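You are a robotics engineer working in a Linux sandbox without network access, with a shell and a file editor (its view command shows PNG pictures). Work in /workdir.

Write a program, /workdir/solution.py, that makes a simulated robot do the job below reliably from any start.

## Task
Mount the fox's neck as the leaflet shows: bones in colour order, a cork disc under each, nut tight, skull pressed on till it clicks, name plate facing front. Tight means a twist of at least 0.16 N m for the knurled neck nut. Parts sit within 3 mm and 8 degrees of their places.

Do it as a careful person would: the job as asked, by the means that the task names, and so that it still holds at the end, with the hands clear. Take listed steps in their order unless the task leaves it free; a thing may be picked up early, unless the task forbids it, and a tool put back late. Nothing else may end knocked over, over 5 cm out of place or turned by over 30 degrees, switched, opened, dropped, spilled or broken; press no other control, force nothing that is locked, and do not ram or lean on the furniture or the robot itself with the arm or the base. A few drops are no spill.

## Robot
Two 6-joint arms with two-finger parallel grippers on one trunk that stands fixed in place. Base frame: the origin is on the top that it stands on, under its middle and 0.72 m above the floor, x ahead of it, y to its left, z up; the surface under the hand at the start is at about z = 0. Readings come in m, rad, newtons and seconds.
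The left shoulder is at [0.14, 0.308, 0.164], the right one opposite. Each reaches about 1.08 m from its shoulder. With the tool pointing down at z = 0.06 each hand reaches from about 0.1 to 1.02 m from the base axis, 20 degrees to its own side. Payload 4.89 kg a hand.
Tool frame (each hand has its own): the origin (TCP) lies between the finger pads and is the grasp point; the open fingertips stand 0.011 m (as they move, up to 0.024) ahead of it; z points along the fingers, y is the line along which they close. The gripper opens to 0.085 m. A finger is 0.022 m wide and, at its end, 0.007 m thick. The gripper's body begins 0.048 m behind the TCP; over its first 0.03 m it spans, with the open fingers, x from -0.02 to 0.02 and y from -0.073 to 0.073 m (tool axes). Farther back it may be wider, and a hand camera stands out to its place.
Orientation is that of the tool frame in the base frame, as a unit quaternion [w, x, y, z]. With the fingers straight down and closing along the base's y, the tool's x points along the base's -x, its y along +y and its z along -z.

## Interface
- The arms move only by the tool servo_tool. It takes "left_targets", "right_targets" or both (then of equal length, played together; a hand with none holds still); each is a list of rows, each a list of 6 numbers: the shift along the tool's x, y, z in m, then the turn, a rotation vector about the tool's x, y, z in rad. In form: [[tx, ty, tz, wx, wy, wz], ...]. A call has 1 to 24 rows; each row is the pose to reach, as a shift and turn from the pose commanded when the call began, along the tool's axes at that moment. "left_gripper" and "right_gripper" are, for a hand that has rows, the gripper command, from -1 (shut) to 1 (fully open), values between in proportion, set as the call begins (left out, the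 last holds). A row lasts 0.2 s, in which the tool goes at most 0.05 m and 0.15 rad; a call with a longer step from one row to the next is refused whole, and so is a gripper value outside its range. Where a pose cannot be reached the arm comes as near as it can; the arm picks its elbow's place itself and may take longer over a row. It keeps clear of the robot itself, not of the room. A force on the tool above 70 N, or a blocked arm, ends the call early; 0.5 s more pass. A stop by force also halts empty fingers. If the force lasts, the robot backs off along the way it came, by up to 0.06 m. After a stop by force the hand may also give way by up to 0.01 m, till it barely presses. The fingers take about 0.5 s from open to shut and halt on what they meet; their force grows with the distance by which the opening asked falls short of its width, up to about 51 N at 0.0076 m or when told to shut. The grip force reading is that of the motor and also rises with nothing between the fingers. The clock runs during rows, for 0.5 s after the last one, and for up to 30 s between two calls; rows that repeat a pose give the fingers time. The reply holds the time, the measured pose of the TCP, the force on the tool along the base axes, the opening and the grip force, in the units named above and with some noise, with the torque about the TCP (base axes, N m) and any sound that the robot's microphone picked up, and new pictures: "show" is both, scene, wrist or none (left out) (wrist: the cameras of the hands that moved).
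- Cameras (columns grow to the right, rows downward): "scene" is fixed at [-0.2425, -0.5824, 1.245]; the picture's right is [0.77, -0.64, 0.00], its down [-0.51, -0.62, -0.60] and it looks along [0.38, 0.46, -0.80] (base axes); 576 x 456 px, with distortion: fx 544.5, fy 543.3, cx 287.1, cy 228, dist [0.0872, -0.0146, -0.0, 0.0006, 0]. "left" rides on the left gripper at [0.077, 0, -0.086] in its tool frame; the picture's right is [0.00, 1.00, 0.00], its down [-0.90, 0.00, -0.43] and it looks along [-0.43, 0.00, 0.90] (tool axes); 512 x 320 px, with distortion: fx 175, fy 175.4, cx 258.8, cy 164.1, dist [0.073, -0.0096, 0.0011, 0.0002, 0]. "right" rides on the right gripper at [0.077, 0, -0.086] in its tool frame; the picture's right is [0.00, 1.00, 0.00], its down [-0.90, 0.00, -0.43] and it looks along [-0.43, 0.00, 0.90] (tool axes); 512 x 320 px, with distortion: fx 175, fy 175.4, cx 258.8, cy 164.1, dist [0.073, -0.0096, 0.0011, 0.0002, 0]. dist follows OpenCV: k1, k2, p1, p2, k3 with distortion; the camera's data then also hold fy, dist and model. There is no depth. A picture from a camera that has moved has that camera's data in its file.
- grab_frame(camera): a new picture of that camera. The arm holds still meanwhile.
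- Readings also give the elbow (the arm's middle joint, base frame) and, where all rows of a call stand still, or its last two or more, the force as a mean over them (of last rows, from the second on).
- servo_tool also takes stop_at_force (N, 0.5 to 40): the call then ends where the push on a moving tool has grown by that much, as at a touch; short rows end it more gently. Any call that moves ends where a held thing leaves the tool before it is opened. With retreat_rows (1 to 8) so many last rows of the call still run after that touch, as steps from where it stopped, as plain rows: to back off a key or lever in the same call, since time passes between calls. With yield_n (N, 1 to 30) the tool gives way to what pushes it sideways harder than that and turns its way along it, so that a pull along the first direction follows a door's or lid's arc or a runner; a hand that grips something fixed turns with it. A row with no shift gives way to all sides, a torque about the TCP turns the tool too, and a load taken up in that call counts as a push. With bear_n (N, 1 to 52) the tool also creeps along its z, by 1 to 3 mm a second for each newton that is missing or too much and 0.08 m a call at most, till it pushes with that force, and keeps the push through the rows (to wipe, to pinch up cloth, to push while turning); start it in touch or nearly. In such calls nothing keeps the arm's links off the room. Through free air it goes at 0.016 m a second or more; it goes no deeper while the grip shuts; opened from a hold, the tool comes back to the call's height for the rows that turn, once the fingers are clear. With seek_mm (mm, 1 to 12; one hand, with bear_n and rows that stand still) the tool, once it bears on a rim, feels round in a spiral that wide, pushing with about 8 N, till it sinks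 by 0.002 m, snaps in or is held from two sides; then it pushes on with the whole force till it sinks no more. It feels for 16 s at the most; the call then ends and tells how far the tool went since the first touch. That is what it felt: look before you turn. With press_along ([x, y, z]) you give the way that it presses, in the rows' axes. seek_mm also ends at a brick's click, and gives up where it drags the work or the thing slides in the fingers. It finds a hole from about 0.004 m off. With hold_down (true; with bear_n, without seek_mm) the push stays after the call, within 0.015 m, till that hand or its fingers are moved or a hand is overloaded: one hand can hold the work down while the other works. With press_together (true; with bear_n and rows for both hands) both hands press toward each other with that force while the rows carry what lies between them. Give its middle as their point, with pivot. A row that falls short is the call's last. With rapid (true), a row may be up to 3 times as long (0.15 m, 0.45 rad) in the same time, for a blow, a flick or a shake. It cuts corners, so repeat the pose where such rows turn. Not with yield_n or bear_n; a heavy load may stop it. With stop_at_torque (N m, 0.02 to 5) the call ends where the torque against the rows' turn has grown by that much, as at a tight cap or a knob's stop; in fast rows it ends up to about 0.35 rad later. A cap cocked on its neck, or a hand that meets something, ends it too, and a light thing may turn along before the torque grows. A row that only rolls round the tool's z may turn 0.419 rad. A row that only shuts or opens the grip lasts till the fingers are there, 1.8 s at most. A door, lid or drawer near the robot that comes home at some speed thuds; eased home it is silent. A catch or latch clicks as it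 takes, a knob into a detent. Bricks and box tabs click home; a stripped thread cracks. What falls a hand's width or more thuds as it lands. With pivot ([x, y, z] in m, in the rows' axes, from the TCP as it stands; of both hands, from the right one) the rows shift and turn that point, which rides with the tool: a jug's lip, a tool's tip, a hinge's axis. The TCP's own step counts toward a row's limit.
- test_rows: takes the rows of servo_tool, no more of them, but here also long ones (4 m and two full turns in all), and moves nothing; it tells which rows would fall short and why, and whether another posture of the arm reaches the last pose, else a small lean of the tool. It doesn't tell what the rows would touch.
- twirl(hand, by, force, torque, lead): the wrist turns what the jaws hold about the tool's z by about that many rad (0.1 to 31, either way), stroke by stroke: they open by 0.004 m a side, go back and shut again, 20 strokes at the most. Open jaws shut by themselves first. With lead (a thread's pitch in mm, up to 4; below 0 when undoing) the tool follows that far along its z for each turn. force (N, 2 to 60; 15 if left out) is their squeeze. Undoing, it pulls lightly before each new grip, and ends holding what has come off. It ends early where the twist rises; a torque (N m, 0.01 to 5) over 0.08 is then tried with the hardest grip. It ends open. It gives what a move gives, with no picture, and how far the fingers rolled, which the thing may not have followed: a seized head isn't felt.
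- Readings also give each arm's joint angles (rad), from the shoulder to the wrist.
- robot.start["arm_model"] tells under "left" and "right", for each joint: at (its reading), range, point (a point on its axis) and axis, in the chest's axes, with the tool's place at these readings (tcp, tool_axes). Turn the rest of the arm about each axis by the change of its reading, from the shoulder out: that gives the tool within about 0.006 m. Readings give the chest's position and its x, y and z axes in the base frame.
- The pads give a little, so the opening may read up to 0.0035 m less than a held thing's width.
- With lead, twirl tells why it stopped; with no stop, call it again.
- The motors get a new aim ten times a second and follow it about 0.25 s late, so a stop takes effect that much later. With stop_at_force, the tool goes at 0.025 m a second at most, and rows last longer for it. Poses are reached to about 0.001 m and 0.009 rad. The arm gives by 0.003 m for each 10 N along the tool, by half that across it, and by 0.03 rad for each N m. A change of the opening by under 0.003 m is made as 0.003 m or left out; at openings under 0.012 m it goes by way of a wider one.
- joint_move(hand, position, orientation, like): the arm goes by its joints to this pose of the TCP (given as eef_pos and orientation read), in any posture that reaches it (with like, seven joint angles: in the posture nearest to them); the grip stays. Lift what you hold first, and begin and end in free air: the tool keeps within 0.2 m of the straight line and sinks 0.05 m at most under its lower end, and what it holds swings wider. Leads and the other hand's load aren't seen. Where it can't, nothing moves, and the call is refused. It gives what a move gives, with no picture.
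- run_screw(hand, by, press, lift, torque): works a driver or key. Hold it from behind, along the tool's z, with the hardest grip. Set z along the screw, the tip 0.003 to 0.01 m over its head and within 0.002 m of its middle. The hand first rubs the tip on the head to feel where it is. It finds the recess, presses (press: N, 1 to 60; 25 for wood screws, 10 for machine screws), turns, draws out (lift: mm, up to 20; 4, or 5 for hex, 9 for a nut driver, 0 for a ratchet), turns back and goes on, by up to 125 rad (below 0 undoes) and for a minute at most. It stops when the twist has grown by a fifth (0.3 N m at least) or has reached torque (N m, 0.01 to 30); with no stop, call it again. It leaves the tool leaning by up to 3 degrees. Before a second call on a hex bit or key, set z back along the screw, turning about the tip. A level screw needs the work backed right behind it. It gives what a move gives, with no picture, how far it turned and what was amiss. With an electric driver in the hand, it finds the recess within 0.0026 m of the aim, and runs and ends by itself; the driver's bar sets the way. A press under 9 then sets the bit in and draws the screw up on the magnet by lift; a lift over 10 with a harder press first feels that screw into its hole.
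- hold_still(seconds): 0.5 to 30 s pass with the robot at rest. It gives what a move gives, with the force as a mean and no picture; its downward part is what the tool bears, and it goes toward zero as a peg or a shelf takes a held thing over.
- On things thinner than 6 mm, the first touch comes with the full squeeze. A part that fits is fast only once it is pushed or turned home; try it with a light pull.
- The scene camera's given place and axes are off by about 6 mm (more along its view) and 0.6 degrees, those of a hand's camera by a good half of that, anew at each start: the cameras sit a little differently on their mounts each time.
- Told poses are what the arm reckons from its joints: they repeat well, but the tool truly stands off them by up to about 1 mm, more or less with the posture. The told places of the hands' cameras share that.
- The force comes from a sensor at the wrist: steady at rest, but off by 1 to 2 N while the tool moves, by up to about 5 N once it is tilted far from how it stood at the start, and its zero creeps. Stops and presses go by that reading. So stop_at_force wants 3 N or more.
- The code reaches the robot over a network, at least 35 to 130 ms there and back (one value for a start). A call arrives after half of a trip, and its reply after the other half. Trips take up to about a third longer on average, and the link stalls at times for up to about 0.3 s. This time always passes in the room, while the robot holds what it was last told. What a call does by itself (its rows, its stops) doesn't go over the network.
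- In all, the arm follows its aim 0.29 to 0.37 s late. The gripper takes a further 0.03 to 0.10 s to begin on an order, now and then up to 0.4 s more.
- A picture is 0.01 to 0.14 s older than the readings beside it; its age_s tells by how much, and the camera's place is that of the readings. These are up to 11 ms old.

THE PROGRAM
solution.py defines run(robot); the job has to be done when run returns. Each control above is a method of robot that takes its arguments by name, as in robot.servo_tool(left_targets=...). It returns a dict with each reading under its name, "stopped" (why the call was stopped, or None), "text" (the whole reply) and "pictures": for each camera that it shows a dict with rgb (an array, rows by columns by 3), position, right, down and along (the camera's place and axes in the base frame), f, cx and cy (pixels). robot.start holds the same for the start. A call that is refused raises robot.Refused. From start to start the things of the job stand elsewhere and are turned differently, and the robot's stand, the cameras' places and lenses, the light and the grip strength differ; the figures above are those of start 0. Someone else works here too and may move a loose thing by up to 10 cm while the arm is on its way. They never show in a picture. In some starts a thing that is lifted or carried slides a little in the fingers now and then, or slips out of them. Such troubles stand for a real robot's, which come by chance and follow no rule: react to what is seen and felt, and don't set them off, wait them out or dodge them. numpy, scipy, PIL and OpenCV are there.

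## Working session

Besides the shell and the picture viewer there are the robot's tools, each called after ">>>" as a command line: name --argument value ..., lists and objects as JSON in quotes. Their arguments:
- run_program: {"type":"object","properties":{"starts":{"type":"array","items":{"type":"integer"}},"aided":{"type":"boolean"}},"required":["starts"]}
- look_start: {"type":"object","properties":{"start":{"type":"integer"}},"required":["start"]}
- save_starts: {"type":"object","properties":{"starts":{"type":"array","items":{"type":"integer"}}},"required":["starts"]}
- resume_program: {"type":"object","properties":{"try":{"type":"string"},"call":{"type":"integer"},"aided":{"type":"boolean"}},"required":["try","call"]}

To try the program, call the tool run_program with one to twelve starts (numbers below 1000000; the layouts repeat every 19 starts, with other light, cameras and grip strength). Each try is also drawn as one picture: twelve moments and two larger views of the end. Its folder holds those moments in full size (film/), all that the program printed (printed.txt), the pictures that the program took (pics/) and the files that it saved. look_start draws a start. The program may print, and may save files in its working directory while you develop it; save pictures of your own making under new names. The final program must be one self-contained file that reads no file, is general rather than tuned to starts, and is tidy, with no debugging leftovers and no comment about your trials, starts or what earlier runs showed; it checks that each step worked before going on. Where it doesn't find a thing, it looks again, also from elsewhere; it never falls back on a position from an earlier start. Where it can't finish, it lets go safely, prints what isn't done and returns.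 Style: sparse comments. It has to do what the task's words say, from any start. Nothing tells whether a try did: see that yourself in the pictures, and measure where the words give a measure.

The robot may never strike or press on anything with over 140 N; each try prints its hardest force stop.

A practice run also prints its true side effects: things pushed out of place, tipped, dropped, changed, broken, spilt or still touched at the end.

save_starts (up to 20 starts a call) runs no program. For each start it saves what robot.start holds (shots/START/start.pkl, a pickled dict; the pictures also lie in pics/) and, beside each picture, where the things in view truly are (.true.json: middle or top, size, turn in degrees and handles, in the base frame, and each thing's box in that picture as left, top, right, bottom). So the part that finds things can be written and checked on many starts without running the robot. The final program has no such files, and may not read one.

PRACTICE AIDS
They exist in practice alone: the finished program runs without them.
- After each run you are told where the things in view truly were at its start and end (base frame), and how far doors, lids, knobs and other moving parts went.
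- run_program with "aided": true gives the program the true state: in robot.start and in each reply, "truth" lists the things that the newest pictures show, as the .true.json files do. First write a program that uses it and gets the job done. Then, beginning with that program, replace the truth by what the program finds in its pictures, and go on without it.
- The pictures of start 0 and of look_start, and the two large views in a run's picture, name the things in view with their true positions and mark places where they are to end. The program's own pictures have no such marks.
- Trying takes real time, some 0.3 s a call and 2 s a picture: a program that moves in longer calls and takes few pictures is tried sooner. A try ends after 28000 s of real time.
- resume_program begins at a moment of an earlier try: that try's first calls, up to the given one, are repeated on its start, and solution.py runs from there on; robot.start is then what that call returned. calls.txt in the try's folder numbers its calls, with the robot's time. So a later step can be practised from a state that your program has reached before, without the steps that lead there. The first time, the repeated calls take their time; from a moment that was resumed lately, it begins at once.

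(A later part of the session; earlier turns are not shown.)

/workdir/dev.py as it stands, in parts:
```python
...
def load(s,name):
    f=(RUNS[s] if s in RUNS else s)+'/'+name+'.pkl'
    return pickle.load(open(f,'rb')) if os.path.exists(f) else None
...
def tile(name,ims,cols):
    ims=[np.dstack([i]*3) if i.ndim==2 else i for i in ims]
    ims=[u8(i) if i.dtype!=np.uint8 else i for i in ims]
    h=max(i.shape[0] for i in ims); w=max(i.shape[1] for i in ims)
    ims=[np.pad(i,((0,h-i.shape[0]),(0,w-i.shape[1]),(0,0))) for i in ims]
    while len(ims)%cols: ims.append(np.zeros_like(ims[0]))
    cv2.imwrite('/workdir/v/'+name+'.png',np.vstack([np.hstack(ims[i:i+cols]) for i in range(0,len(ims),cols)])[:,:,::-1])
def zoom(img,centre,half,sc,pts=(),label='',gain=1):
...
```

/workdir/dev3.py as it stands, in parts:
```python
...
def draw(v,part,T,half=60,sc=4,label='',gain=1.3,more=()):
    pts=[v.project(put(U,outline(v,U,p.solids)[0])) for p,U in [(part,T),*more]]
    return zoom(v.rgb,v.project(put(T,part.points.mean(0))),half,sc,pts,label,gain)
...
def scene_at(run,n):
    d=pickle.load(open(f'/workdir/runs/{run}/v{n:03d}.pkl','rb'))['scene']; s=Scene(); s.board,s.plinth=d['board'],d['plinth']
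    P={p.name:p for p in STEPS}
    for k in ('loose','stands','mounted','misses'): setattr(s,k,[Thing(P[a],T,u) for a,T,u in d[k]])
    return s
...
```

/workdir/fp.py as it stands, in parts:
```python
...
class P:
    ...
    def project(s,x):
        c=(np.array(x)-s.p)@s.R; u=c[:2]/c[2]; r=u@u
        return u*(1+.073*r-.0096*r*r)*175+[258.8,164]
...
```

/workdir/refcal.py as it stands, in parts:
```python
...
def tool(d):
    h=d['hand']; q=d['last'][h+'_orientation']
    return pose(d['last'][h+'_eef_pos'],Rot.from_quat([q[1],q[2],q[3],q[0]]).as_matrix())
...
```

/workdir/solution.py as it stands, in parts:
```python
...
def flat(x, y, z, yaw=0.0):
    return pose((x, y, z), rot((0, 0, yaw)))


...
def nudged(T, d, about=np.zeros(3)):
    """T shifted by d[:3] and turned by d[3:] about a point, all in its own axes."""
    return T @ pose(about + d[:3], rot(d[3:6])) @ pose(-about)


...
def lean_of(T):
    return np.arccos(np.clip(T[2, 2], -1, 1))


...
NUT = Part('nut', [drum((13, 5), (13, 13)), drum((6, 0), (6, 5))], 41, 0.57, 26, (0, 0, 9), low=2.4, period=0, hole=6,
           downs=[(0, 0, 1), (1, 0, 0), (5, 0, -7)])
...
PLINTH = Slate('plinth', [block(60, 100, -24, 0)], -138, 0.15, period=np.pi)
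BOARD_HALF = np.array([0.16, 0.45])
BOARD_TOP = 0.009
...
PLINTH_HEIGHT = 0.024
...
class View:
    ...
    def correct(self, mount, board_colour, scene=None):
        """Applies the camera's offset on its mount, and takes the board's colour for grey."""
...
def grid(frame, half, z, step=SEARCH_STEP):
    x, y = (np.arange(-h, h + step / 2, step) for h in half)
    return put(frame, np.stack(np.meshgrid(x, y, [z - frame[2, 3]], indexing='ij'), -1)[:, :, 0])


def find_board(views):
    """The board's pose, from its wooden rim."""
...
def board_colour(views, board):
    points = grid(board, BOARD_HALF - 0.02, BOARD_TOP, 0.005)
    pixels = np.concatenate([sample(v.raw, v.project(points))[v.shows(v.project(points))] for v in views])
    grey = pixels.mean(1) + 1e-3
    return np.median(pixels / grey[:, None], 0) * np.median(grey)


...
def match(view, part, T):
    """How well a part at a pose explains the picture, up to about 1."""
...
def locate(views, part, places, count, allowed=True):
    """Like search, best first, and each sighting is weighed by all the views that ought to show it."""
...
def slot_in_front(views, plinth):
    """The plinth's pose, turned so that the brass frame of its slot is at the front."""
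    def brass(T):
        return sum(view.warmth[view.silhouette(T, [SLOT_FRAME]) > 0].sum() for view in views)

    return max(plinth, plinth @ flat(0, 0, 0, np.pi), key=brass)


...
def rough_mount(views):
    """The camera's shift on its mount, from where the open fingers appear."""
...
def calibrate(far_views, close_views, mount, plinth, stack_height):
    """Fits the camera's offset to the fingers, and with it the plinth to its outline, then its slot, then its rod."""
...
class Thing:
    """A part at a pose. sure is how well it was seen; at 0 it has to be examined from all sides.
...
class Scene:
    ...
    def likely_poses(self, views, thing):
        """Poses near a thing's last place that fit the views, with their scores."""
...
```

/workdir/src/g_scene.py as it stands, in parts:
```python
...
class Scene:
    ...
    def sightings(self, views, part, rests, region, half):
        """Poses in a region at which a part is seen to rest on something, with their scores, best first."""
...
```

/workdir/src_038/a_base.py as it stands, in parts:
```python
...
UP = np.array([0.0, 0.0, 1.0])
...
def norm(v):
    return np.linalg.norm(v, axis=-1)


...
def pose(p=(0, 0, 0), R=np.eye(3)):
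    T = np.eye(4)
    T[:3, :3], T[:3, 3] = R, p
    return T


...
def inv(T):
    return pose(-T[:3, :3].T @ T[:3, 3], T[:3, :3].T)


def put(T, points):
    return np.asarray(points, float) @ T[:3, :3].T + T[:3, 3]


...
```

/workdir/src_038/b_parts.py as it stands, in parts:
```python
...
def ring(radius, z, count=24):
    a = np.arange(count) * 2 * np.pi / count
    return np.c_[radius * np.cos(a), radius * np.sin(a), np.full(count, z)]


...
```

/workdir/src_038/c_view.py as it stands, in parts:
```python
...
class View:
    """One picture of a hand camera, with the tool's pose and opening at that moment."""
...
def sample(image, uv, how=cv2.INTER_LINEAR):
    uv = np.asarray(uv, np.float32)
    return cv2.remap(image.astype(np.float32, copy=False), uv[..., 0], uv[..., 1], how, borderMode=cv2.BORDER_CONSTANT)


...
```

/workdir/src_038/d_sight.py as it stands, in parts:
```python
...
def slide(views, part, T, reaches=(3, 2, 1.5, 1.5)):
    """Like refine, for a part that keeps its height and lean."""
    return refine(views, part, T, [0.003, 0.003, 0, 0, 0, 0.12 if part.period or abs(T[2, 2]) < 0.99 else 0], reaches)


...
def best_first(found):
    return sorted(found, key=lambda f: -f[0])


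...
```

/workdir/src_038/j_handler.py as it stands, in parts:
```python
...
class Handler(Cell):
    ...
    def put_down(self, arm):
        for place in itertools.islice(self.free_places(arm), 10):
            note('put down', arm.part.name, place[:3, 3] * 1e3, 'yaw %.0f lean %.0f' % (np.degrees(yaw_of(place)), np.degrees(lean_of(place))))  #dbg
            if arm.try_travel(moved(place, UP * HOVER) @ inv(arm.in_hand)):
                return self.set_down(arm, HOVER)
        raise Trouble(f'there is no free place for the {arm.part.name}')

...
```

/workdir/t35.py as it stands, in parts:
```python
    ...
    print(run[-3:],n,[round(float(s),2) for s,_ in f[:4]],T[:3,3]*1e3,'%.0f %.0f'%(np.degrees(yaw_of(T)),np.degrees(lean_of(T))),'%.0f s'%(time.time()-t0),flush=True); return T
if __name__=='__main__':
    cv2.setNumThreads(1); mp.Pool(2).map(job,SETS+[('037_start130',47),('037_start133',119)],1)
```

```bash
cd /workdir && cat src/i_cell.py | head -260
```

```text
# Looking about with both arms.

# Camera places (x, y, z, tilt) from which an arm looks the table over; y is toward its own side.
LOOKOUTS = [(0.39, 0.25, 0.39, 0.3), (0.39, 0.08, 0.44, 0.3), (0.24, 0.12, 0.42, 0.15), (0.47, 0.36, 0.42, 0.5)]


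class Cell:
    def __init__(self, robot):
        self.robot, self.reply = robot, robot.start
        self.scene, self.clicked, self.doubted_at = Scene(), False, None
        self.arms = self.left, self.right = Arm(self, 'left'), Arm(self, 'right')

    def nearer_first(self, point):
        return self.arms if point[1] > 0 else self.arms[::-1]

    def rod_yaw(self, arm):
        """The hand's yaw for work at the rod, in the plinth's frame."""
        return 1.0 if arm is self.left else np.pi / 2

    def park(self, arm):
        x, y, yaw = (0.27, 0.49, 0.0) if arm is self.left else (0.35, -0.36, 1.2)
        goal = pose((x, y, 0.3), hand_axes(yaw, TILT))
        if gap(arm.pose, goal)[0] > 0.02:
            arm.travel(goal)

    def make_way(self, arm):
        self.park(self.left if arm is self.right else self.right)

    def survey(self, arm, lookouts):
        views = []
        for x, y, z, tilt in lookouts:
            if arm.try_travel(camera_at((x, y if arm is self.left else -y, z), 0, tilt), OPEN):
                views.append(arm.look())
        return views

    def look_round(self, spot, count):
        """Close pictures of a spot from several sides."""
        views = []
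        for arm in self.nearer_first(spot):
            self.make_way(arm)
            room, hand = arm.measurer(), hand_balls(OPEN)
            for yaw in np.linspace(-2.1, 2.1, count):
                places = (pose(spot, hand_axes(yaw, tilt)) @ pose(-UP * distance)
                          for distance in (0.08, 0.13, 0.19, 0.26) for tilt in (-0.3, 0, TILT, 0.4))
                if any(room(arm.linkage.inverse(place), hand) > 0.01 and arm.try_travel(place, OPEN) for place in places):
                    views.append(arm.look())
            if len(views) > count / 2:
                break
        return views

    def prepare(self):
        """Finds the board, the plinth and the parts, and calibrates both cameras."""
        for arm in self.arms:
            if self.scene.plinth is None:
                arm.move(moved(arm.aim, UP * max(0.33 - arm.aim[2, 3], 0)), opening=OPEN)
            else:
                self.park(arm)
        views = {self.left: [], self.right: []}
        for lookouts in (LOOKOUTS[1::-1], LOOKOUTS[2:]):
            views[self.right] += self.survey(self.right, lookouts)
            views[self.left] += self.survey(self.left, lookouts)
            if self.find_furniture(views):
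                break
            self.park(self.left)
        else:
            raise Trouble('the board and the plinth were not found')
        every = [arm.corrected(view) for arm in self.arms for view in views[arm]]
        untouched = not self.scene.stands
        self.scene.recheck(every)
        self.scene.find_stands(every)
        self.scene.find_missing(every, untouched)
        for arm in (self.right, self.left):
            self.make_way(arm)
            self.sight_rod(arm, views[arm])

    def find_furniture(self, views):
        every = views[self.left] + views[self.right]
        board = find_board(every)
        if board is None or not all(views.values()):
            return False
        self.scene.board = board
        for arm in self.arms:
            arm.board_colour = board_colour(views[arm], board)
            arm.mount = rough_mount(views[arm])
            for view in views[arm]:
                arm.corrected(view)
        found = locate(every, PLINTH, grid(board, BOARD_HALF, BOARD_TOP + PLINTH_HEIGHT), 3)
        note('board', board[:3, 3] * 1e3, 'plinth', [(round(float(s), 2), T[:2, 3] * 1e3) for s, T in found])  #dbg
        if not found or found[0][0] < 0.35:
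            return False
        self.scene.plinth = slot_in_front(every, found[0][1])
        return True

    def sight_rod(self, arm, far_views):
        """Measures the rod from close by, in the posture in which the arm works at it."""
        rod = self.scene.plinth @ flat(*ROD_FOOT, self.rod_yaw(arm))
        views = []
        for place in [(0.085, 0.035, 0.277), (0.085, -0.07, 0.277), (0.06, -0.01, 0.31)]:
            arm.travel(rod @ camera_at(place, 0, TILT), OPEN)
            views.append(arm.look())
        mount, plinth, share = calibrate(far_views, views, arm.mount, self.scene.plinth, self.scene.seat(DISC)[2, 3])
        note('calibrated', arm.side, mount * 1e3, put(plinth, ROD_FOOT) * 1e3, '%.2f' % share)  #dbg
        if share < 0.45:
            raise Trouble('the rod could not be measured')
        arm.mount, arm.plinth, self.scene.plinth = mount, plinth, plinth

    def examine(self, thing):
        self.scene.identify(self.look_round(thing.middle, 5), thing)

    def hunt(self, part):
        """Looks the table over for a missing part, and takes a close look at what might be it."""
        for lookouts in (LOOKOUTS[:2], LOOKOUTS[2:]):
            views = []
            for arm in self.arms:
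                self.make_way(arm)
                views += self.survey(arm, lookouts)
            self.scene.recheck(views)
            self.scene.find_stands(views)
            self.scene.find_missing(views)
            for lead in [] if self.scene.of_kind(part) else self.scene.leads(views, part)[:3]:
                self.examine(lead)
                if self.scene.of_kind(part):
                    break
            if self.scene.of_kind(part):
                return
        raise Trouble(f'the {part.name} was not found')

    def whereabouts(self, part):
        """A loose part of this kind that has been seen well: first one on the plinth, then those on stands."""
        for _ in range(6):
            if not self.scene.of_kind(part):
                self.hunt(part)
            thing = max(self.scene.of_kind(part), key=lambda t: (
                self.scene.floor(t.middle), bool(self.scene.stand_under(part, t.T)), t.T[0, 3] + 0.3 * t.T[1, 3]))
            if thing.sure:
                return thing
            self.examine(thing)
        raise Trouble(f'the {part.name} could not be made out')
```

```bash
cd /workdir && ls shots | tr '\n' ' '; python - <<'E' | head -20
import pickle,numpy as np
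from dev import *
for s in (0,1,2):
    st=pickle.load(open(f'/workdir/shots/{s}/start.pkl','rb'))
    for h in ('left','right'):
        T=pose(st[h+'_eef_pos'],Rotation.from_quat(np.roll(st[h+'_orientation'],-1)).as_matrix())
        v=View(st['pictures'][h],T,.085); print(s,h,(inv(T)@v.told)[:3].round(4).ravel())
E
```

```text
0 1 10 11 12 13 14 15 16 17 18 2 3 4 5 6 7 8 9 0 left [-0.   -0.9  -0.43  0.08  1.   -0.   -0.    0.    0.   -0.43  0.9  -0.09]
0 right [-0.   -0.9  -0.43  0.08  1.   -0.    0.    0.   -0.   -0.43  0.9  -0.09]
1 left [-0.   -0.9  -0.43  0.08  1.   -0.    0.    0.   -0.   -0.43  0.9  -0.09]
1 right [-0.   -0.9  -0.43  0.08  1.   -0.   -0.    0.   -0.   -0.43  0.9  -0.09]
2 left [ 0.   -0.9  -0.43  0.08  1.    0.    0.    0.   -0.   -0.43  0.9  -0.09]
2 right [-0.   -0.9  -0.43  0.08  1.   -0.   -0.    0.   -0.   -0.43  0.9  -0.09]
```

```bash
cd /workdir && cp solution.py solution_039.py && head -9 dev.py; cat build.sh; grep -n "def corrected" -A4 src/f_arm.py; cat > fin.py <<'E'
from dev3 import *
import dev,json,glob,os
dev.note=lambda *a:None
_st=pickle.load(open('/workdir/shots/0/start.pkl','rb'))
_T=pose(_st['left_eef_pos'],Rotation.from_quat(np.roll(_st['left_orientation'],-1)).as_matrix())
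NOM=inv(_T)@View(_st['pictures']['left'],_T,.085).told
def raw(run,n,width=0.0853):
    f=sorted(glob.glob(f'/workdir/runs/{run}/pics/{n:03d}_*.png'))[0]; d=json.load(open(f[:-4]+'.json')); d['rgb']=cv2.imread(f)[:,:,::-1]
    u,_,w=np.linalg.svd(np.array([d['right'],d['down'],d['along']],float).T)
    v=View(d,pose(d['position'],u@w)@inv(NOM),width); v.side=f[:-4].split('_')[-1]; v.n=n; return v
def numbers(run): return sorted({int(os.path.basename(f).split('_')[0]) for f in glob.glob(f'/workdir/runs/{run}/pics/*.png')}-{0})
def setup(run):
    c=f'/workdir/v/cal_{run}.pkl'
    if not os.path.exists(c):
        V=[raw(run,n) for n in numbers(run)[:10]]; s=Scene(); s.board=find_board(V[:4]); A={}
        for h in ('right','left'):
            far=[v for v in V[:4] if v.side==h]; A[h]=[rough_mount(far),board_colour(far,s.board)]
            for v in far: v.correct(nudged(np.eye(4),A[h][0]),A[h][1])
        s.plinth=slot_in_front(V[:4],locate(V[:4],PLINTH,grid(s.board,BOARD_HALF,BOARD_TOP+PLINTH_HEIGHT),3)[0][1])
        for h in ('right','left'):
            W=[v.correct(nudged(np.eye(4),A[h][0]),A[h][1],s) for v in V if v.side==h]
            A[h][0],s.plinth,sh=calibrate(W[:2],W[2:],A[h][0],s.plinth,0)
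        pickle.dump((s.board,s.plinth,A),open(c,'wb'))
    s=Scene(); s.board,s.plinth,s.A=pickle.load(open(c,'rb')); return s
def fv(run,n,s):
    v=raw(run,n); return v.correct(nudged(np.eye(4),s.A[v.side][0]),s.A[v.side][1],s)
def spot(V):
    A=sum(np.eye(3)-np.outer(v.tool[:3,2],v.tool[:3,2]) for v in V)+1e-4*np.diag([0,0,1]); b=sum((np.eye(3)-np.outer(v.tool[:3,2],v.tool[:3,2]))@v.tool[:3,3] for v in V); return np.linalg.solve(A,b)
E
cat > q2.py <<'E'
from fin import *
run='039_start58'; s=setup(run); print(s.plinth[:3,3],s.A['right'])
G=[[491,493,495,497,499],[520,522,526,528,530],[551,553,556,558,560],[578,580,583,585,587],[659,661,664,666,668],[713,716,718,720,722],[816,818,820,823,825],[842,844,846,848,850],[882,884,886,888,890]]
dev.note=lambda *a:print(*a)
ims=[]
for g in G:
    V=[fv(run,n,s) for n in g]; p=spot(V)
    F=s.likely_poses(V,Thing(NUT,flat(p[0],p[1],.009),0)); sc,T=F[0]
    print(g[0],'%.2f'%sc,(T[:3,3]*1e3).round(1),'lean %.1f'%np.degrees(lean_of(T)),[round(float(match(v,NUT,T)),2) for v in V])
    ims+=[draw(v,NUT,T,28,2.8,str(v.n),1.4) for v in V]
tile('c',ims,5)
E
python q2.py 2>&1 | cut -c1-330 | head -40
```

```text
import glob,pickle,os
def source(): return ''.join(open(f).read() for f in sorted(glob.glob('/workdir/src/*.py')))
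exec(compile(source(),'src','exec'))
np.set_printoptions(precision=2,suppress=True,linewidth=200)
RUNS={s:f'/workdir/runs/012_start{s}' for s in (0,2,4,6,7,9,14)}; RUNS[8]='/workdir/runs/011_start8'
def load(s,name):
    f=(RUNS[s] if s in RUNS else s)+'/'+name+'.pkl'
    return pickle.load(open(f,'rb')) if os.path.exists(f) else None
def u8(im): return np.clip(im*255,0,255).astype(np.uint8)
#!/bin/bash
cd /workdir
if [ "$1" = final ]; then cat src/*.py | grep -v '#dbg' > solution.py; else cat src/*.py $1 > solution.py; fi
python3 -c "import ast;ast.parse(open('solution.py').read())" && wc -l solution.py
47:    def corrected(self, view):
48-        return view.correct(nudged(np.eye(4), self.mount), self.board_colour, self.cell.scene)
49-
50-    def look(self):
51-        frame = self.cell.robot.grab_frame(camera=self.side)
[0.29 0.11 0.03] [array([-0., -0., -0., -0., -0., -0.]), array([0.39, 0.37, 0.33], dtype=float32)]
identify nut [(0.67, 180), (0.55, 35), (0.54, 0), (0.28, 90), (0.68, 170), (0.75, 168)]
491 0.75 [448.3  21.   23.2] lean 169.0 [0.82, 0.81, 0.84, 0.89, 0.86]
identify nut [(0.65, 90), (0.3, 180), (0.46, 35), (0.42, 0), (0.72, 95), (0.44, 165), (0.44, 17), (0.45, 10), (0.72, 94), (0.46, 13), (0.47, 21)]
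520 0.72 [427.2 -43.5  20.7] lean 95.8 [0.78, 0.71, 0.86, 0.87, 0.82]
identify nut [(0.57, 180), (0.58, 35), (0.48, 90), (0.65, 0), (0.76, 165), (0.78, 12), (0.72, 13), (0.77, 162), (0.77, 12)]
551 0.78 [418.8 -48.3   7.3] lean 12.3 [0.03, 0.86, 0.89, 0.88, 0.02]
identify nut [(0.57, 180), (0.68, 0), (0.47, 90), (0.61, 35), (0.8, 165), (0.78, 12), (0.76, 11), (0.78, 165), (0.8, 14), (0.79, 14)]
578 0.80 [418.7 -46.7   8.1] lean 14.7 [0.02, 0.88, 0.87, 0.89, 0.02]
identify nut [(0.59, 180), (0.47, 90), (0.67, 0), (0.58, 35), (0.72, 168), (0.75, 11), (0.72, 12), (0.74, 164), (0.76, 12), (0.78, 11)]
659 0.78 [418.5 -46.7   8.1] lean 11.8 [0.02, 0.86, 0.89, 0.9, 0.02]
identify nut [(0.54, 180), (0.58, 35), (0.49, 90), (0.69, 0), (0.75, 165), (0.77, 11), (0.77, 10), (0.77, 167), (0.78, 13), (0.77, 13)]
713 0.78 [419.1 -75.1   7.6] lean 13.4 [0.02, 0.89, 0.9, 0.88, 0.01]
identify nut [(0.56, 180), (0.46, 90), (0.53, 35), (0.64, 0), (0.73, 166), (0.77, 12), (0.76, 10), (0.77, 167), (0.78, 12), (0.78, 12)]
816 0.78 [ 419.3 -107.1    7.9] lean 12.7 [0.01, 0.88, 0.91, 0.87, 0.01]
identify nut [(0.55, 180), (0.49, 35), (0.67, 0), (0.49, 90), (0.75, 165), (0.77, 13), (0.75, 10), (0.8, 165), (0.79, 10)]
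842 0.80 [ 422.6 -108.1   25. ] lean 165.7 [0.01, 0.87, 0.88, 0.88, 0.01]
identify nut [(0.47, 180), (0.65, 0), (0.38, 35), (0.45, 35), (0.51, 90), (0.28, 180), (0.3, 0), (0.0, 90), (0.6, 170), (0.62, 9), (0.61, 11), (0.62, 11), (0.59, 171), (0.6, 8), (0.65, 8), (0.63, 172), (0.65, 6)]
882 0.65 [ 460.9 -107.     9. ] lean 0.0 [0.28, 0.76, 0.8, 0.74, 0.12]
```

View /workdir/v/c.png

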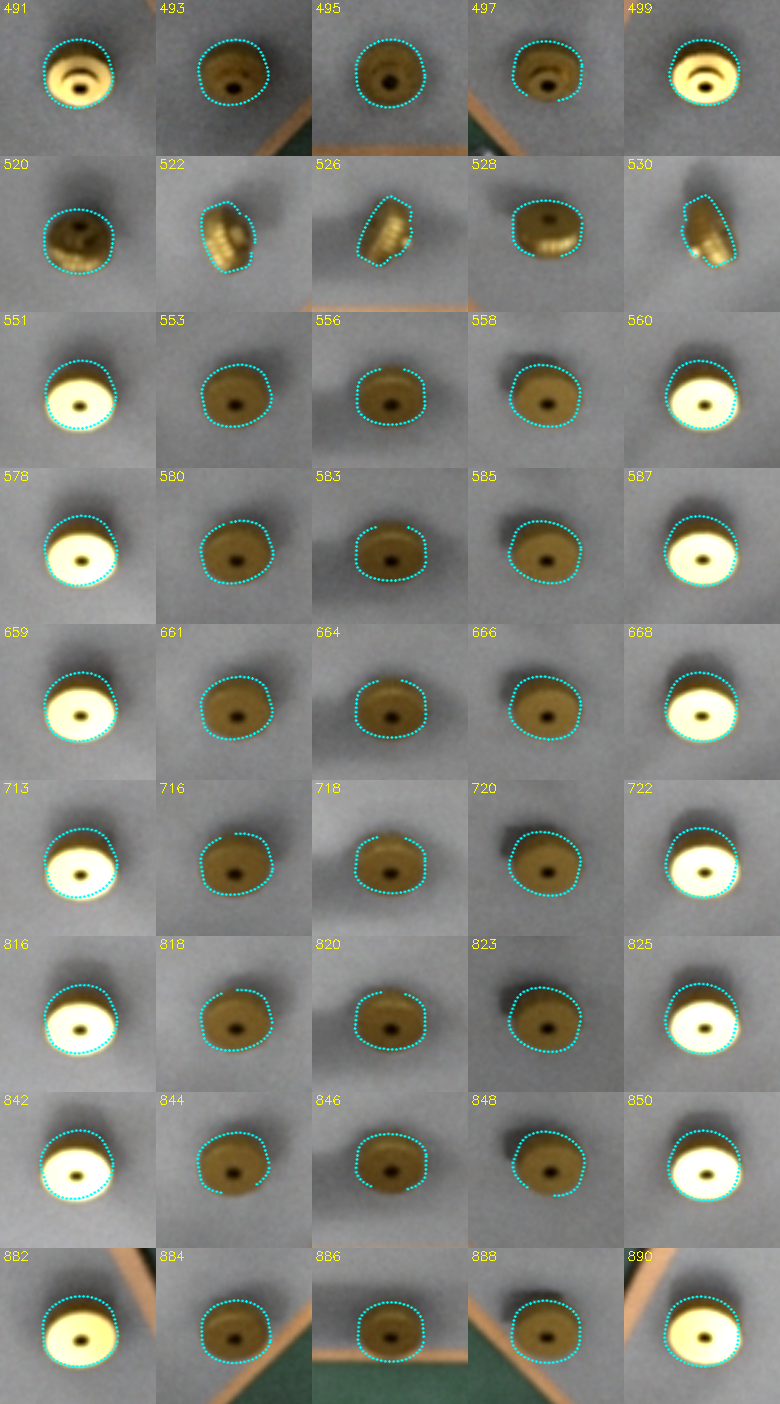

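```bash
cd /workdir && cat src/a_debug.py | head -40; grep -l "identify nut" runs/*/log.txt | tr '\n' ' '; f=$(grep -l "identify nut" runs/03*/log.txt | head -1); grep -n -B12 -A3 "identify nut" $f | cut -c1-170 | head -40; echo; grep -h -A1 "identify .* bone\|identify collar\|identify cork" runs/02[5-9]*/log.txt runs/03*/log.txt | grep found | sed 's/.*found \([a-z]*\).*lean \([0-9]*\).*/\1 \2/' | sed 's/purple\|blue\|teal\|green\|yellow\|orange\|red\|pink/bone/' | sort -k1,1 -k2,2n | uniq -c | awk '{printf "%s:%s(x%s) ",$2,$3,$1}' | head -c 2000
```

```text
import pickle, time, traceback  #dbg
np.set_printoptions(precision=1, suppress=True, linewidth=200)  #dbg
LOG = []  #dbg
def note(*a):  #dbg
    with open('log.txt', 'a') as f: print(*a, file=f)  #dbg
def keep_view(arm, frame):  #dbg
    LOG.append(0); last = {k: v for k, v in arm.cell.reply.items() if k not in ('pictures', 'arm_model')}  #dbg
    state = dict(mount=arm.mount, colour=arm.board_colour, part=arm.part and arm.part.name, in_hand=arm.in_hand, plinth=arm.plinth)  #dbg
    s = arm.cell.scene; state['scene'] = dict(board=s.board, plinth=s.plinth, **{k: [(t.part.name, t.T, t.sure) for t in getattr(s, k)] for k in ('loose', 'stands', 'mounted', 'misses')})  #dbg
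    pickle.dump(dict(pic=frame['pictures'][arm.side], hand=arm.side, last=last, truth=frame.get('truth'), **state), open('v%03d.pkl' % len(LOG), 'wb'))  #dbg
    note('   view v%03d' % len(LOG))  #dbg
def trace(arm, poses, options):  #dbg
    o = arm.cell.reply; T = arm.pose  #dbg
    extra = [l[:230] for l in o['text'].split('\n') if not l.startswith(('left', 'right', 'chest', 'time_s'))]  #dbg
    opt = {k: v for k, v in options.items() if 'targets' not in k and 'gripper' not in k}  #dbg
    note('%6.1f' % o['time_s'], arm.side[0], len(poses), 'P' if arm.part else 'T', (arm.part_pose if arm.part else T)[:3, 3] * 1e3, 'e', (T[:3, 3] - poses[-1][:3, 3]) * 1e3 if poses else '', 'F', arm.force, 'w %.1f' % (arm.reading('gripper_width') * 1e3), *opt.values(), *extra)  #dbg
def keep_state(job, number):  #dbg
    if job.scene.plinth is None: return  #dbg
    pack = lambda things: [(t.part.name, t.T) for t in things]; s = job.scene  #dbg
    pickle.dump(dict(board=s.board, plinth=s.plinth, loose=pack(s.loose), stands=pack(s.stands), mounted=pack(s.mounted), time=job.reply['time_s'], arms=[dict(mount=a.mount, board_colour=a.board_colour, plinth=a.plinth, aim=a.aim, opening=a.opening) for a in job.arms]), open('state%02d.pkl' % number, 'wb'))  #dbg
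runs/017_start11/log.txt runs/017_start3/log.txt runs/017_start4/log.txt runs/025_start42/log.txt runs/027_start100/log.txt runs/027_start102/log.txt runs/027_start103/log.txt runs/027_start105/log.txt runs/027_start110/log.txt runs/027_start111/log.txt runs/030_start53/log.txt runs/031_start113/log.txt runs/034_start120/log.txt runs/035_start123/log.txt 654- 938.9 r 8 P [424.3 -11.4  52.2] e [ -0.4   0.1 -16.8] F [-0.4  0.9 -0.2] w 18.5 stopped in row 6 (right hand): the held thing left the tool; the commanded pose is no
655-TROUBLE it slipped out of the fingers 
656-STEP 18 nut
657- 943.5 r 17 T [435.9   6.5  90.8] e [0.6 0.2 0.2] F [ 0.   0.3 -1. ] w 85.1
658- 945.1 r 5 T [436.3   9.4  94.8] e [0.1 0.4 0.4] F [-0.1  0.4 -1.2] w 85.1
659-   view v078
660- 950.1 r 20 T [409.4  -6.8 218.3] e [ 0.5 -1.1  0. ] F [0.2 2.2 0. ] w 85.1
661- 952.4 r 8 T [400.6 -11.6  94.6] e [-0.1 -0.2  0.2] F [0.2 3.1 0.8] w 85.1
662-   view v079
663- 956.6 r 17 T [429.4 -29.2  89.5] e [ 0.  -0.4  0.2] F [-1.1  0.3  0. ] w 85.1
664- 958.3 r 5 T [436.7 -31.9  94. ] e [ 0.5 -0.1 -0.4] F [-1.3  0.  -0.2] w 85.1
665-   view v080
666:identify nut [(0.36, 180), (0.51, 0), (0.39, 35), (0.27, 90), (0.45, 176), (0.48, 6), (0.47, 6)]
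667-found nut [425.7 -11.2   9. ] yaw 0 lean 0 sure 0.51
668- 963.8 r 17 T [426.8 -14.6  93.6] e [-0.2  0.3 -0.2] F [-0.3  0.4  0.1] w 85.1
669- 965.5 r 5 T [425.5 -11.5  95.2] e [-0.2 -0.3 -0.2] F [ 0.   0.6 -0.1] w 85.1

TROUBLE:the(x2) bone:0(x164) bone:1(x2) bone:2(x1) bone:3(x1) bone:26(x1) bone:29(x1) bone:33(x1) bone:36(x1) bone:90(x3) bone:91(x4) bone:94(x1) bone:95(x1) collar:0(x12) collar:162(x1) collar:180(x3) cork:0(x33) cork:3(x1) cork:6(x1) cork:7(x1) cork:9(x2) cork:20(x1) cork:70(x1) 
```

```bash
cd /workdir && cat > q3.py <<'E'
from fin import *
import re
def sets(name,first='025'):
    out=[]
    for f in sorted(glob.glob('/workdir/runs/*/log.txt')):
        run=f.split('/')[-2]
        if run<first: continue
        seen=[]
        for l in open(f):
            m=re.match(r'\s+view v(\d+)',l)
            if m: seen.append(int(m[1]))
            elif l.startswith('identify '+name): out.append((run,seen[-(5 if run>='031' else 3):])); seen=[]
            elif l.startswith(('STEP','take','put down','leads','identify')): seen=[]
    return [o for o in out if len(o[1])>=3]
def final_sets(run,lo):
    ns=[n for n in numbers(run) if n>lo]; out=[]; i=0
    while i<len(ns)-4:
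        V=[raw(run,n) for n in ns[i:i+5]]; p=spot(V)
        if all(norm(put(inv(v.tool),p)[:2])<0.003 and v.side=='right' for v in V) and p[2]<0.06: out.append((run,ns[i:i+5])); i+=5
        else: i+=1
    return out
def get(run,ns):
    if run>='039' and not os.path.exists(f'/workdir/runs/{run}/log.txt'):
        s=setup(run); return s,[fv(run,n,s) for n in ns]
    s=scene_at(run,ns[-1]); s.misses=[]; return s,[vs(run,n) for n in ns]
if __name__=='__main__':
    S=sets('nut')+sum((final_sets(f'039_start{k}',440) for k in (57,58,65)),[])
    keep=[];ims=[]
    for run,ns in S:
        try: s,V=get(run,ns)
        except Exception as e: print(run,ns,repr(e)[:60]); continue
        s.loose=[t for t in s.loose if t.part is not NUT]; p=spot(V)
        F=s.likely_poses(V,Thing(NUT,flat(p[0],p[1],.009),0))
        if not F or F[0][0]<0.3: print(run,ns,'none',F and F[0][0]); continue
        sc,T=F[0]; keep.append((run,ns,T))
        ims+=[crop for v in V[::2][:2] for crop in [zoom(v.rgb,v.project(put(T,UP*.007)),24,2.7,(),f'{len(keep)-1} {np.degrees(lean_of(T)):.0f} {sc:.2f}',1.4)]]
    pickle.dump(keep,open('v/nutsets.pkl','wb')); tile('c',ims,10); print(len(keep))
E
time python q3.py 2>&1 | cut -c1-200 | head -40
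```

```text
031_start113 [12, 13, 14, 15] none []
031_start113 [41, 42, 43] none 0.2339299618518567
031_start113 [54, 55, 56] none 0.1698536561718018
031_start113 [61, 62, 63] none 0.2128228306522822
031_start113 [67, 68, 69] none 0.22913734934950725
031_start113 [81, 82, 83] none 0.22420949934752252
031_start113 [98, 99, 100] none 0.2887912161505373
031_start113 [101, 102, 103] none 0.2685851197341336
039_start57 [460, 462, 464, 466, 468] none 0.2098127095933446
42
real	2m9.946s
user	2m9.338s
sys	0m0.342s
```

View /workdir/v/c.png

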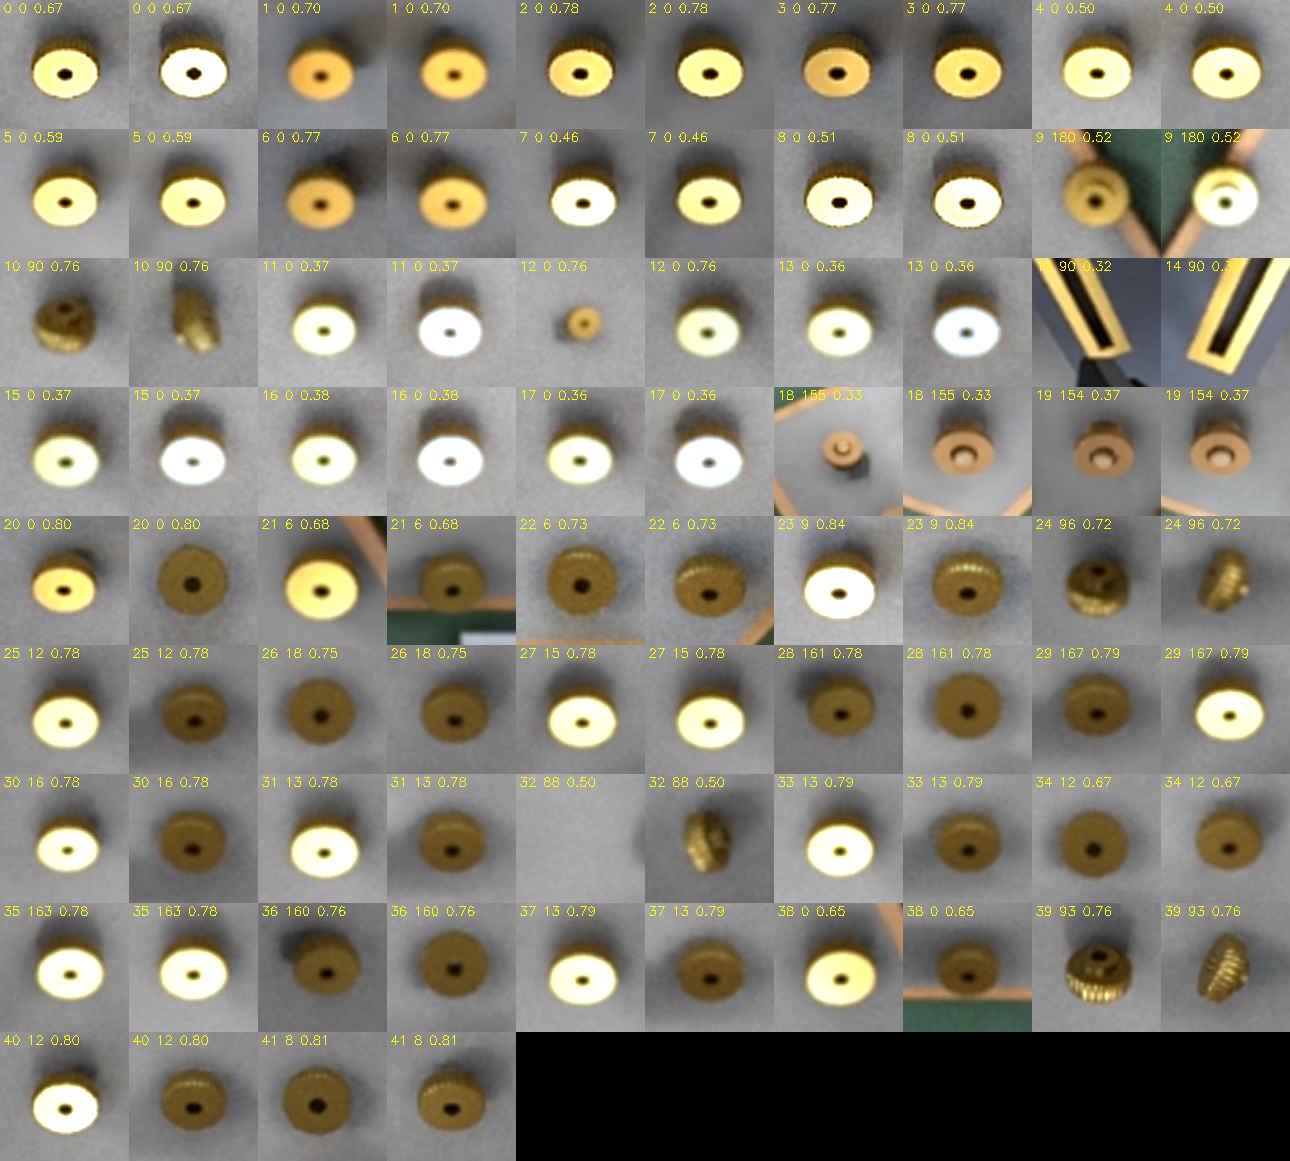

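```bash
cd /workdir && grep -n "class Boxes" -A45 src/*.py | cut -d- -f3- | head -60; cat sub.py; cat > q4.py <<'E'
from q3 import *
def hole_seen(views, T):
    """How much darker than its surround the nut at a pose shows the mouth of its hole."""
    falls = []
    for view, (z, side) in itertools.product(views, ((0, -1), (NUT.height, 1))):
        toward = put(inv(T), view.T[:3, 3]) - UP * z
        if side * toward[2] > 0.4 * norm(toward):
            mouth, rim = sample(view.raw[..., 0], view.project(put(T, np.array([ring(0.0015, z), ring(0.0045, z)]))))
            falls.append(1 - mouth.mean() / (rim.mean() + 0.01))
    return np.mean(falls or 0)
K=pickle.load(open('v/nutsets.pkl','rb'))
K=[(r,n) for r,n,T in K]+[('039_start58',[491,493,495,497,499])]
for i,(run,ns) in enumerate(K):
    s,V=get(run,ns); s.loose=[t for t in s.loose if t.part is not NUT]; p=spot(V)
    G=[T for _,T in s.sightings(V,NUT,NUT.rests,flat(p[0],p[1],.02),(0.05,0.05))[:5]]
    clear=sorted(V,key=lambda v:-max([0]+[match(v,NUT,T) for T in G]))[:3]
    F=best_first(slide(clear,NUT,T,(5,3,2,1.5))[::-1] for T in G)
    print(i,run,' | '.join('%3.0f z%2.0f %.2f h%.2f'%(np.degrees(lean_of(T)),put(T,NUT.points)[:,2].min()*1e3,sc,hole_seen(V,T)) for sc,T in F))
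E
time python q4.py 2>&1 | cut -c1-200 | head -50
```

```text
src/e_linkage.py:47:class Boxes:
    """Obstacles, as the bounding boxes of posed solids."""

    def __init__(self, shapes):
        frames, halves = [], []
        for T, solids in shapes:
            for solid in solids:
                frames.append(inv(T @ pose((solid.min(0) + solid.max(0)) / 2)))
                halves.append(np.ptp(solid, axis=0) / 2)
        self.frames, self.halves = np.array(frames), np.array(halves)

    def distance(self, balls):
        local = (self.frames[:, :3, :3] @ balls[:, :3].T + self.frames[:, :3, 3:]).transpose(0, 2, 1)
        return (norm(np.maximum(np.abs(local) - self.halves[:, None], 0)) - balls[:, 3]).min()

    def reach(self, point):
        return self.distance(np.array([[*point, 0]]))


class Linkage:
    """A six-joint arm whose second to fourth axes are parallel; it keeps the posture it starts in."""

    def __init__(self, model, chest):
        self.real = norm(np.array(model['axis'])) > 0.5
        self.zero = np.array(model['at'])[self.real]
        self.low, self.high = np.array(model['range'])[self.real].T
        axes = np.array(model['axis'])[self.real] @ chest[:3, :3].T
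        self.axes = axes / norm(axes)[:, None]
        self.points = p = put(chest, np.array(model['point'])[self.real])
        self.tool = chest @ pose(model['tcp'], rot(rotvec(np.array(model['tool_axes']).T)))
        self.wrist = p[5] + self.axes[5] * ((p[4] - p[5]) @ self.axes[5])
        upper_end = p[2] + self.axes[1] * ((p[1] - p[2]) @ self.axes[1])
        self.links = [beads(p[0] - 0.12 * UP, p[0], 0.07, 3), beads(p[1], upper_end, 0.06, 8),
                      np.r_[beads(p[2], p[3], 0.045, 9), [[*p[2], 0.07]]],
                      beads(p[3], p[4], 0.056, 3), beads(p[4], self.wrist, 0.056, 3)[1:]]

    def frames(self, q):
        T, frames = np.eye(4), []
        for axis, point, turn in zip(self.axes, self.points, q - self.zero):
            R = rot(axis * turn)
            T = T @ pose(point - R @ point, R)
            frames.append(T)
        return frames

    def forward(self, q):
        return self.frames(q)[-1] @ self.tool
def sub(p,a,b):
    p='/workdir/src/'+p if not p.startswith('/') else p
    s=open(p).read(); assert s.count(a)==1,(p,a,s.count(a)); open(p,'w').write(s.replace(a,b))
0 025_start42   0 z 9 0.67 h0.81 |  36 z 9 0.49 h0.35 | 180 z 9 0.36 h0.14 |  90 z 9 0.32 h0.31
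1 027_start100   0 z 9 0.70 h0.50 |  36 z 9 0.63 h0.33 | 180 z 9 0.47 h0.52 |  90 z 9 0.45 h-0.05 |  90 z 9 0.12 h-0.11
2 027_start102   0 z 9 0.78 h0.78 |  36 z 9 0.61 h0.48 | 180 z 9 0.50 h0.74 |  90 z 9 0.39 h-0.04
3 027_start103   0 z 9 0.77 h0.76 |  36 z 9 0.60 h0.37 | 180 z 9 0.56 h0.71 |  90 z 9 0.36 h0.14 |  90 z 0 0.18 h0.05
4 027_start103   0 z 9 0.50 h0.68 |  36 z 9 0.40 h0.40 | 180 z 9 0.36 h0.06 |  90 z 9 0.32 h0.24
5 027_start105   0 z 9 0.59 h0.68 |  36 z 9 0.42 h0.40 | 180 z 9 0.36 h0.16 |  90 z 9 0.32 h0.19 |  90 z 9 0.10 h0.22
6 027_start110   0 z 9 0.77 h0.52 |  36 z 9 0.63 h0.28 |  90 z 9 0.46 h-0.04 | 180 z 9 0.39 h0.24 |  36 z 9 0.11 h0.08
7 027_start111   0 z 9 0.46 h0.67 |  36 z 9 0.39 h0.43 | 180 z 9 0.34 h-0.03 |  90 z 9 0.31 h0.29 |  36 z 9 0.00 h0.03
8 030_start53   0 z 9 0.51 h0.81 |  36 z 9 0.38 h0.46 | 180 z 9 0.36 h0.17 |  90 z 9 0.27 h-0.17
9 031_start113 180 z 9 0.52 h0.59 |  36 z 0 0.50 h-0.11 |  90 z 0 0.42 h-0.09 |   0 z 0 0.37 h0.03 | 180 z 0 0.36 h0.24
10 031_start113  90 z 9 0.76 h0.42 |  36 z 9 0.35 h0.11 |   0 z 9 0.33 h0.16 | 180 z 9 0.29 h0.14
11 031_start113   0 z 9 0.37 h0.48 |  90 z 9 0.34 h0.02 |  36 z 9 0.32 h0.35 | 180 z 9 0.32 h0.16
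12 031_start113   0 z 9 0.76 h0.37 | 180 z 9 0.67 h0.18 |  36 z 9 0.65 h0.10 |  90 z 9 0.49 h0.20
13 031_start113   0 z 9 0.36 h0.51 |  90 z 9 0.35 h0.18 |  36 z 9 0.34 h0.30 | 180 z 9 0.32 h0.08
14 031_start113  90 z33 0.32 h0.05 | 180 z 9 0.24 h0.23 |  90 z33 0.19 h0.03 |  36 z 9 0.18 h-0.09 |  90 z 9 0.16 h0.07
15 031_start113   0 z 9 0.37 h0.51 | 180 z 9 0.34 h0.02 |  36 z 9 0.33 h0.33 |  90 z 9 0.33 h0.24
16 031_start113   0 z 9 0.38 h0.47 |  90 z 9 0.33 h0.19 |  36 z 9 0.32 h0.31 | 180 z 9 0.31 h0.03
17 031_start113   0 z 9 0.36 h0.53 | 180 z 9 0.34 h0.05 |  36 z 9 0.34 h0.31 |  90 z 9 0.31 h0.02 |  90 z 9 0.01 h0.07
18 031_start113 180 z 9 0.24 h-0.25 |  90 z 9 0.10 h0.25 |  90 z-0 0.06 h-0.05 |  36 z 0 0.03 h-0.01 |  90 z 0 0.03 h0.05
19 031_start113 180 z 9 0.25 h-0.26 | 180 z 9 0.24 h-0.30 |  36 z 9 0.00 h0.02
20 034_start120   0 z 9 0.80 h0.70 |  36 z 9 0.65 h0.29 | 180 z 9 0.55 h0.53 |  90 z 9 0.44 h0.30 |  90 z 0 0.07 h0.01
21 035_start123   0 z 9 0.65 h0.60 |  36 z 9 0.62 h0.38 | 180 z 9 0.50 h-0.08 |   0 z 0 0.43 h0.18 |  90 z 9 0.35 h0.21
22 039_start57   0 z 9 0.68 h0.62 | 180 z 9 0.58 h0.43 |  36 z 9 0.50 h0.47 |  90 z 9 0.37 h0.07 |  36 z 0 0.01 h0.38
23 039_start57   0 z 9 0.71 h0.64 | 180 z 9 0.61 h0.12 |  36 z 9 0.58 h0.40 |  90 z 9 0.44 h0.16
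24 039_start58  90 z 9 0.65 h0.31 |  36 z 9 0.46 h0.19 |   0 z 9 0.42 h0.04 | 180 z 9 0.30 h0.05
25 039_start58   0 z 9 0.65 h0.55 |  36 z 9 0.58 h0.44 | 180 z 9 0.57 h0.31 |  90 z 9 0.48 h0.15
26 039_start58   0 z 9 0.68 h0.52 | 180 z 9 0.62 h0.33 |  36 z 9 0.59 h0.41 |  90 z 9 0.42 h0.08
27 039_start58   0 z 9 0.68 h0.54 | 180 z 9 0.66 h0.22 |  36 z 9 0.60 h0.34 |  90 z 9 0.59 h0.16
28 039_start58   0 z 9 0.67 h0.57 |  36 z 9 0.60 h0.33 | 180 z 9 0.58 h0.48 |  90 z 9 0.47 h0.25
29 039_start58   0 z 9 0.68 h0.57 | 180 z 9 0.64 h0.24 |  36 z 9 0.62 h0.27 |  90 z 9 0.55 h0.11
30 039_start58   0 z 9 0.63 h0.58 |  36 z 9 0.59 h0.45 | 180 z 9 0.54 h0.39 |  90 z 9 0.49 h0.18
31 039_start58   0 z 9 0.69 h0.55 |  36 z 9 0.58 h0.42 | 180 z 9 0.54 h0.31 |  90 z 9 0.49 h0.03
32 039_start58  90 z 9 0.48 h0.26 |   0 z 9 0.41 h0.12 |  36 z 9 0.37 h0.06 | 180 z 9 0.33 h-0.02 |  36 z 9 0.26 h0.12
33 039_start58   0 z 9 0.67 h0.56 |  36 z 9 0.60 h0.34 | 180 z 9 0.55 h0.34 |  90 z 9 0.46 h0.14
34 039_start58   0 z 9 0.65 h0.50 | 180 z 9 0.60 h0.10 |  36 z 9 0.60 h0.19 |  90 z 9 0.42 h-0.04
35 039_start58 180 z 9 0.64 h0.29 |   0 z 9 0.64 h0.51 |  36 z 9 0.64 h0.42 |  90 z 9 0.52 h0.01
36 039_start58   0 z 9 0.63 h0.55 |  36 z 9 0.60 h0.40 | 180 z 9 0.56 h0.47 |  90 z 9 0.50 h0.00
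37 039_start58   0 z 9 0.67 h0.57 | 180 z 9 0.57 h0.16 |  36 z 9 0.54 h0.39 |  90 z 9 0.44 h0.16
38 039_start58   0 z 9 0.65 h0.53 |  90 z 9 0.51 h0.15 | 180 z 9 0.47 h-0.02 |  36 z 9 0.45 h0.39 |  36 z 0 0.38 h0.02
39 039_start65  90 z 9 0.71 h0.51 |  36 z 9 0.49 h0.07 |   0 z 9 0.39 h0.07 | 180 z 9 0.32 h0.12
40 039_start65   0 z 9 0.69 h0.74 |  36 z 9 0.62 h0.53 | 180 z 9 0.58 h0.18 |  90 z 9 0.44 h0.15
41 039_start65   0 z 9 0.70 h0.70 | 180 z 9 0.56 h0.09 |  36 z 9 0.53 h0.25 |  90 z 9 0.40 h-0.07
42 039_start58 180 z 9 0.67 h0.72 |  36 z 9 0.55 h0.09 |   0 z 9 0.54 h0.71 |  90 z 9 0.28 h0.00
real	0m54.068s
user	0m54.138s
sys	0m0.149s
```

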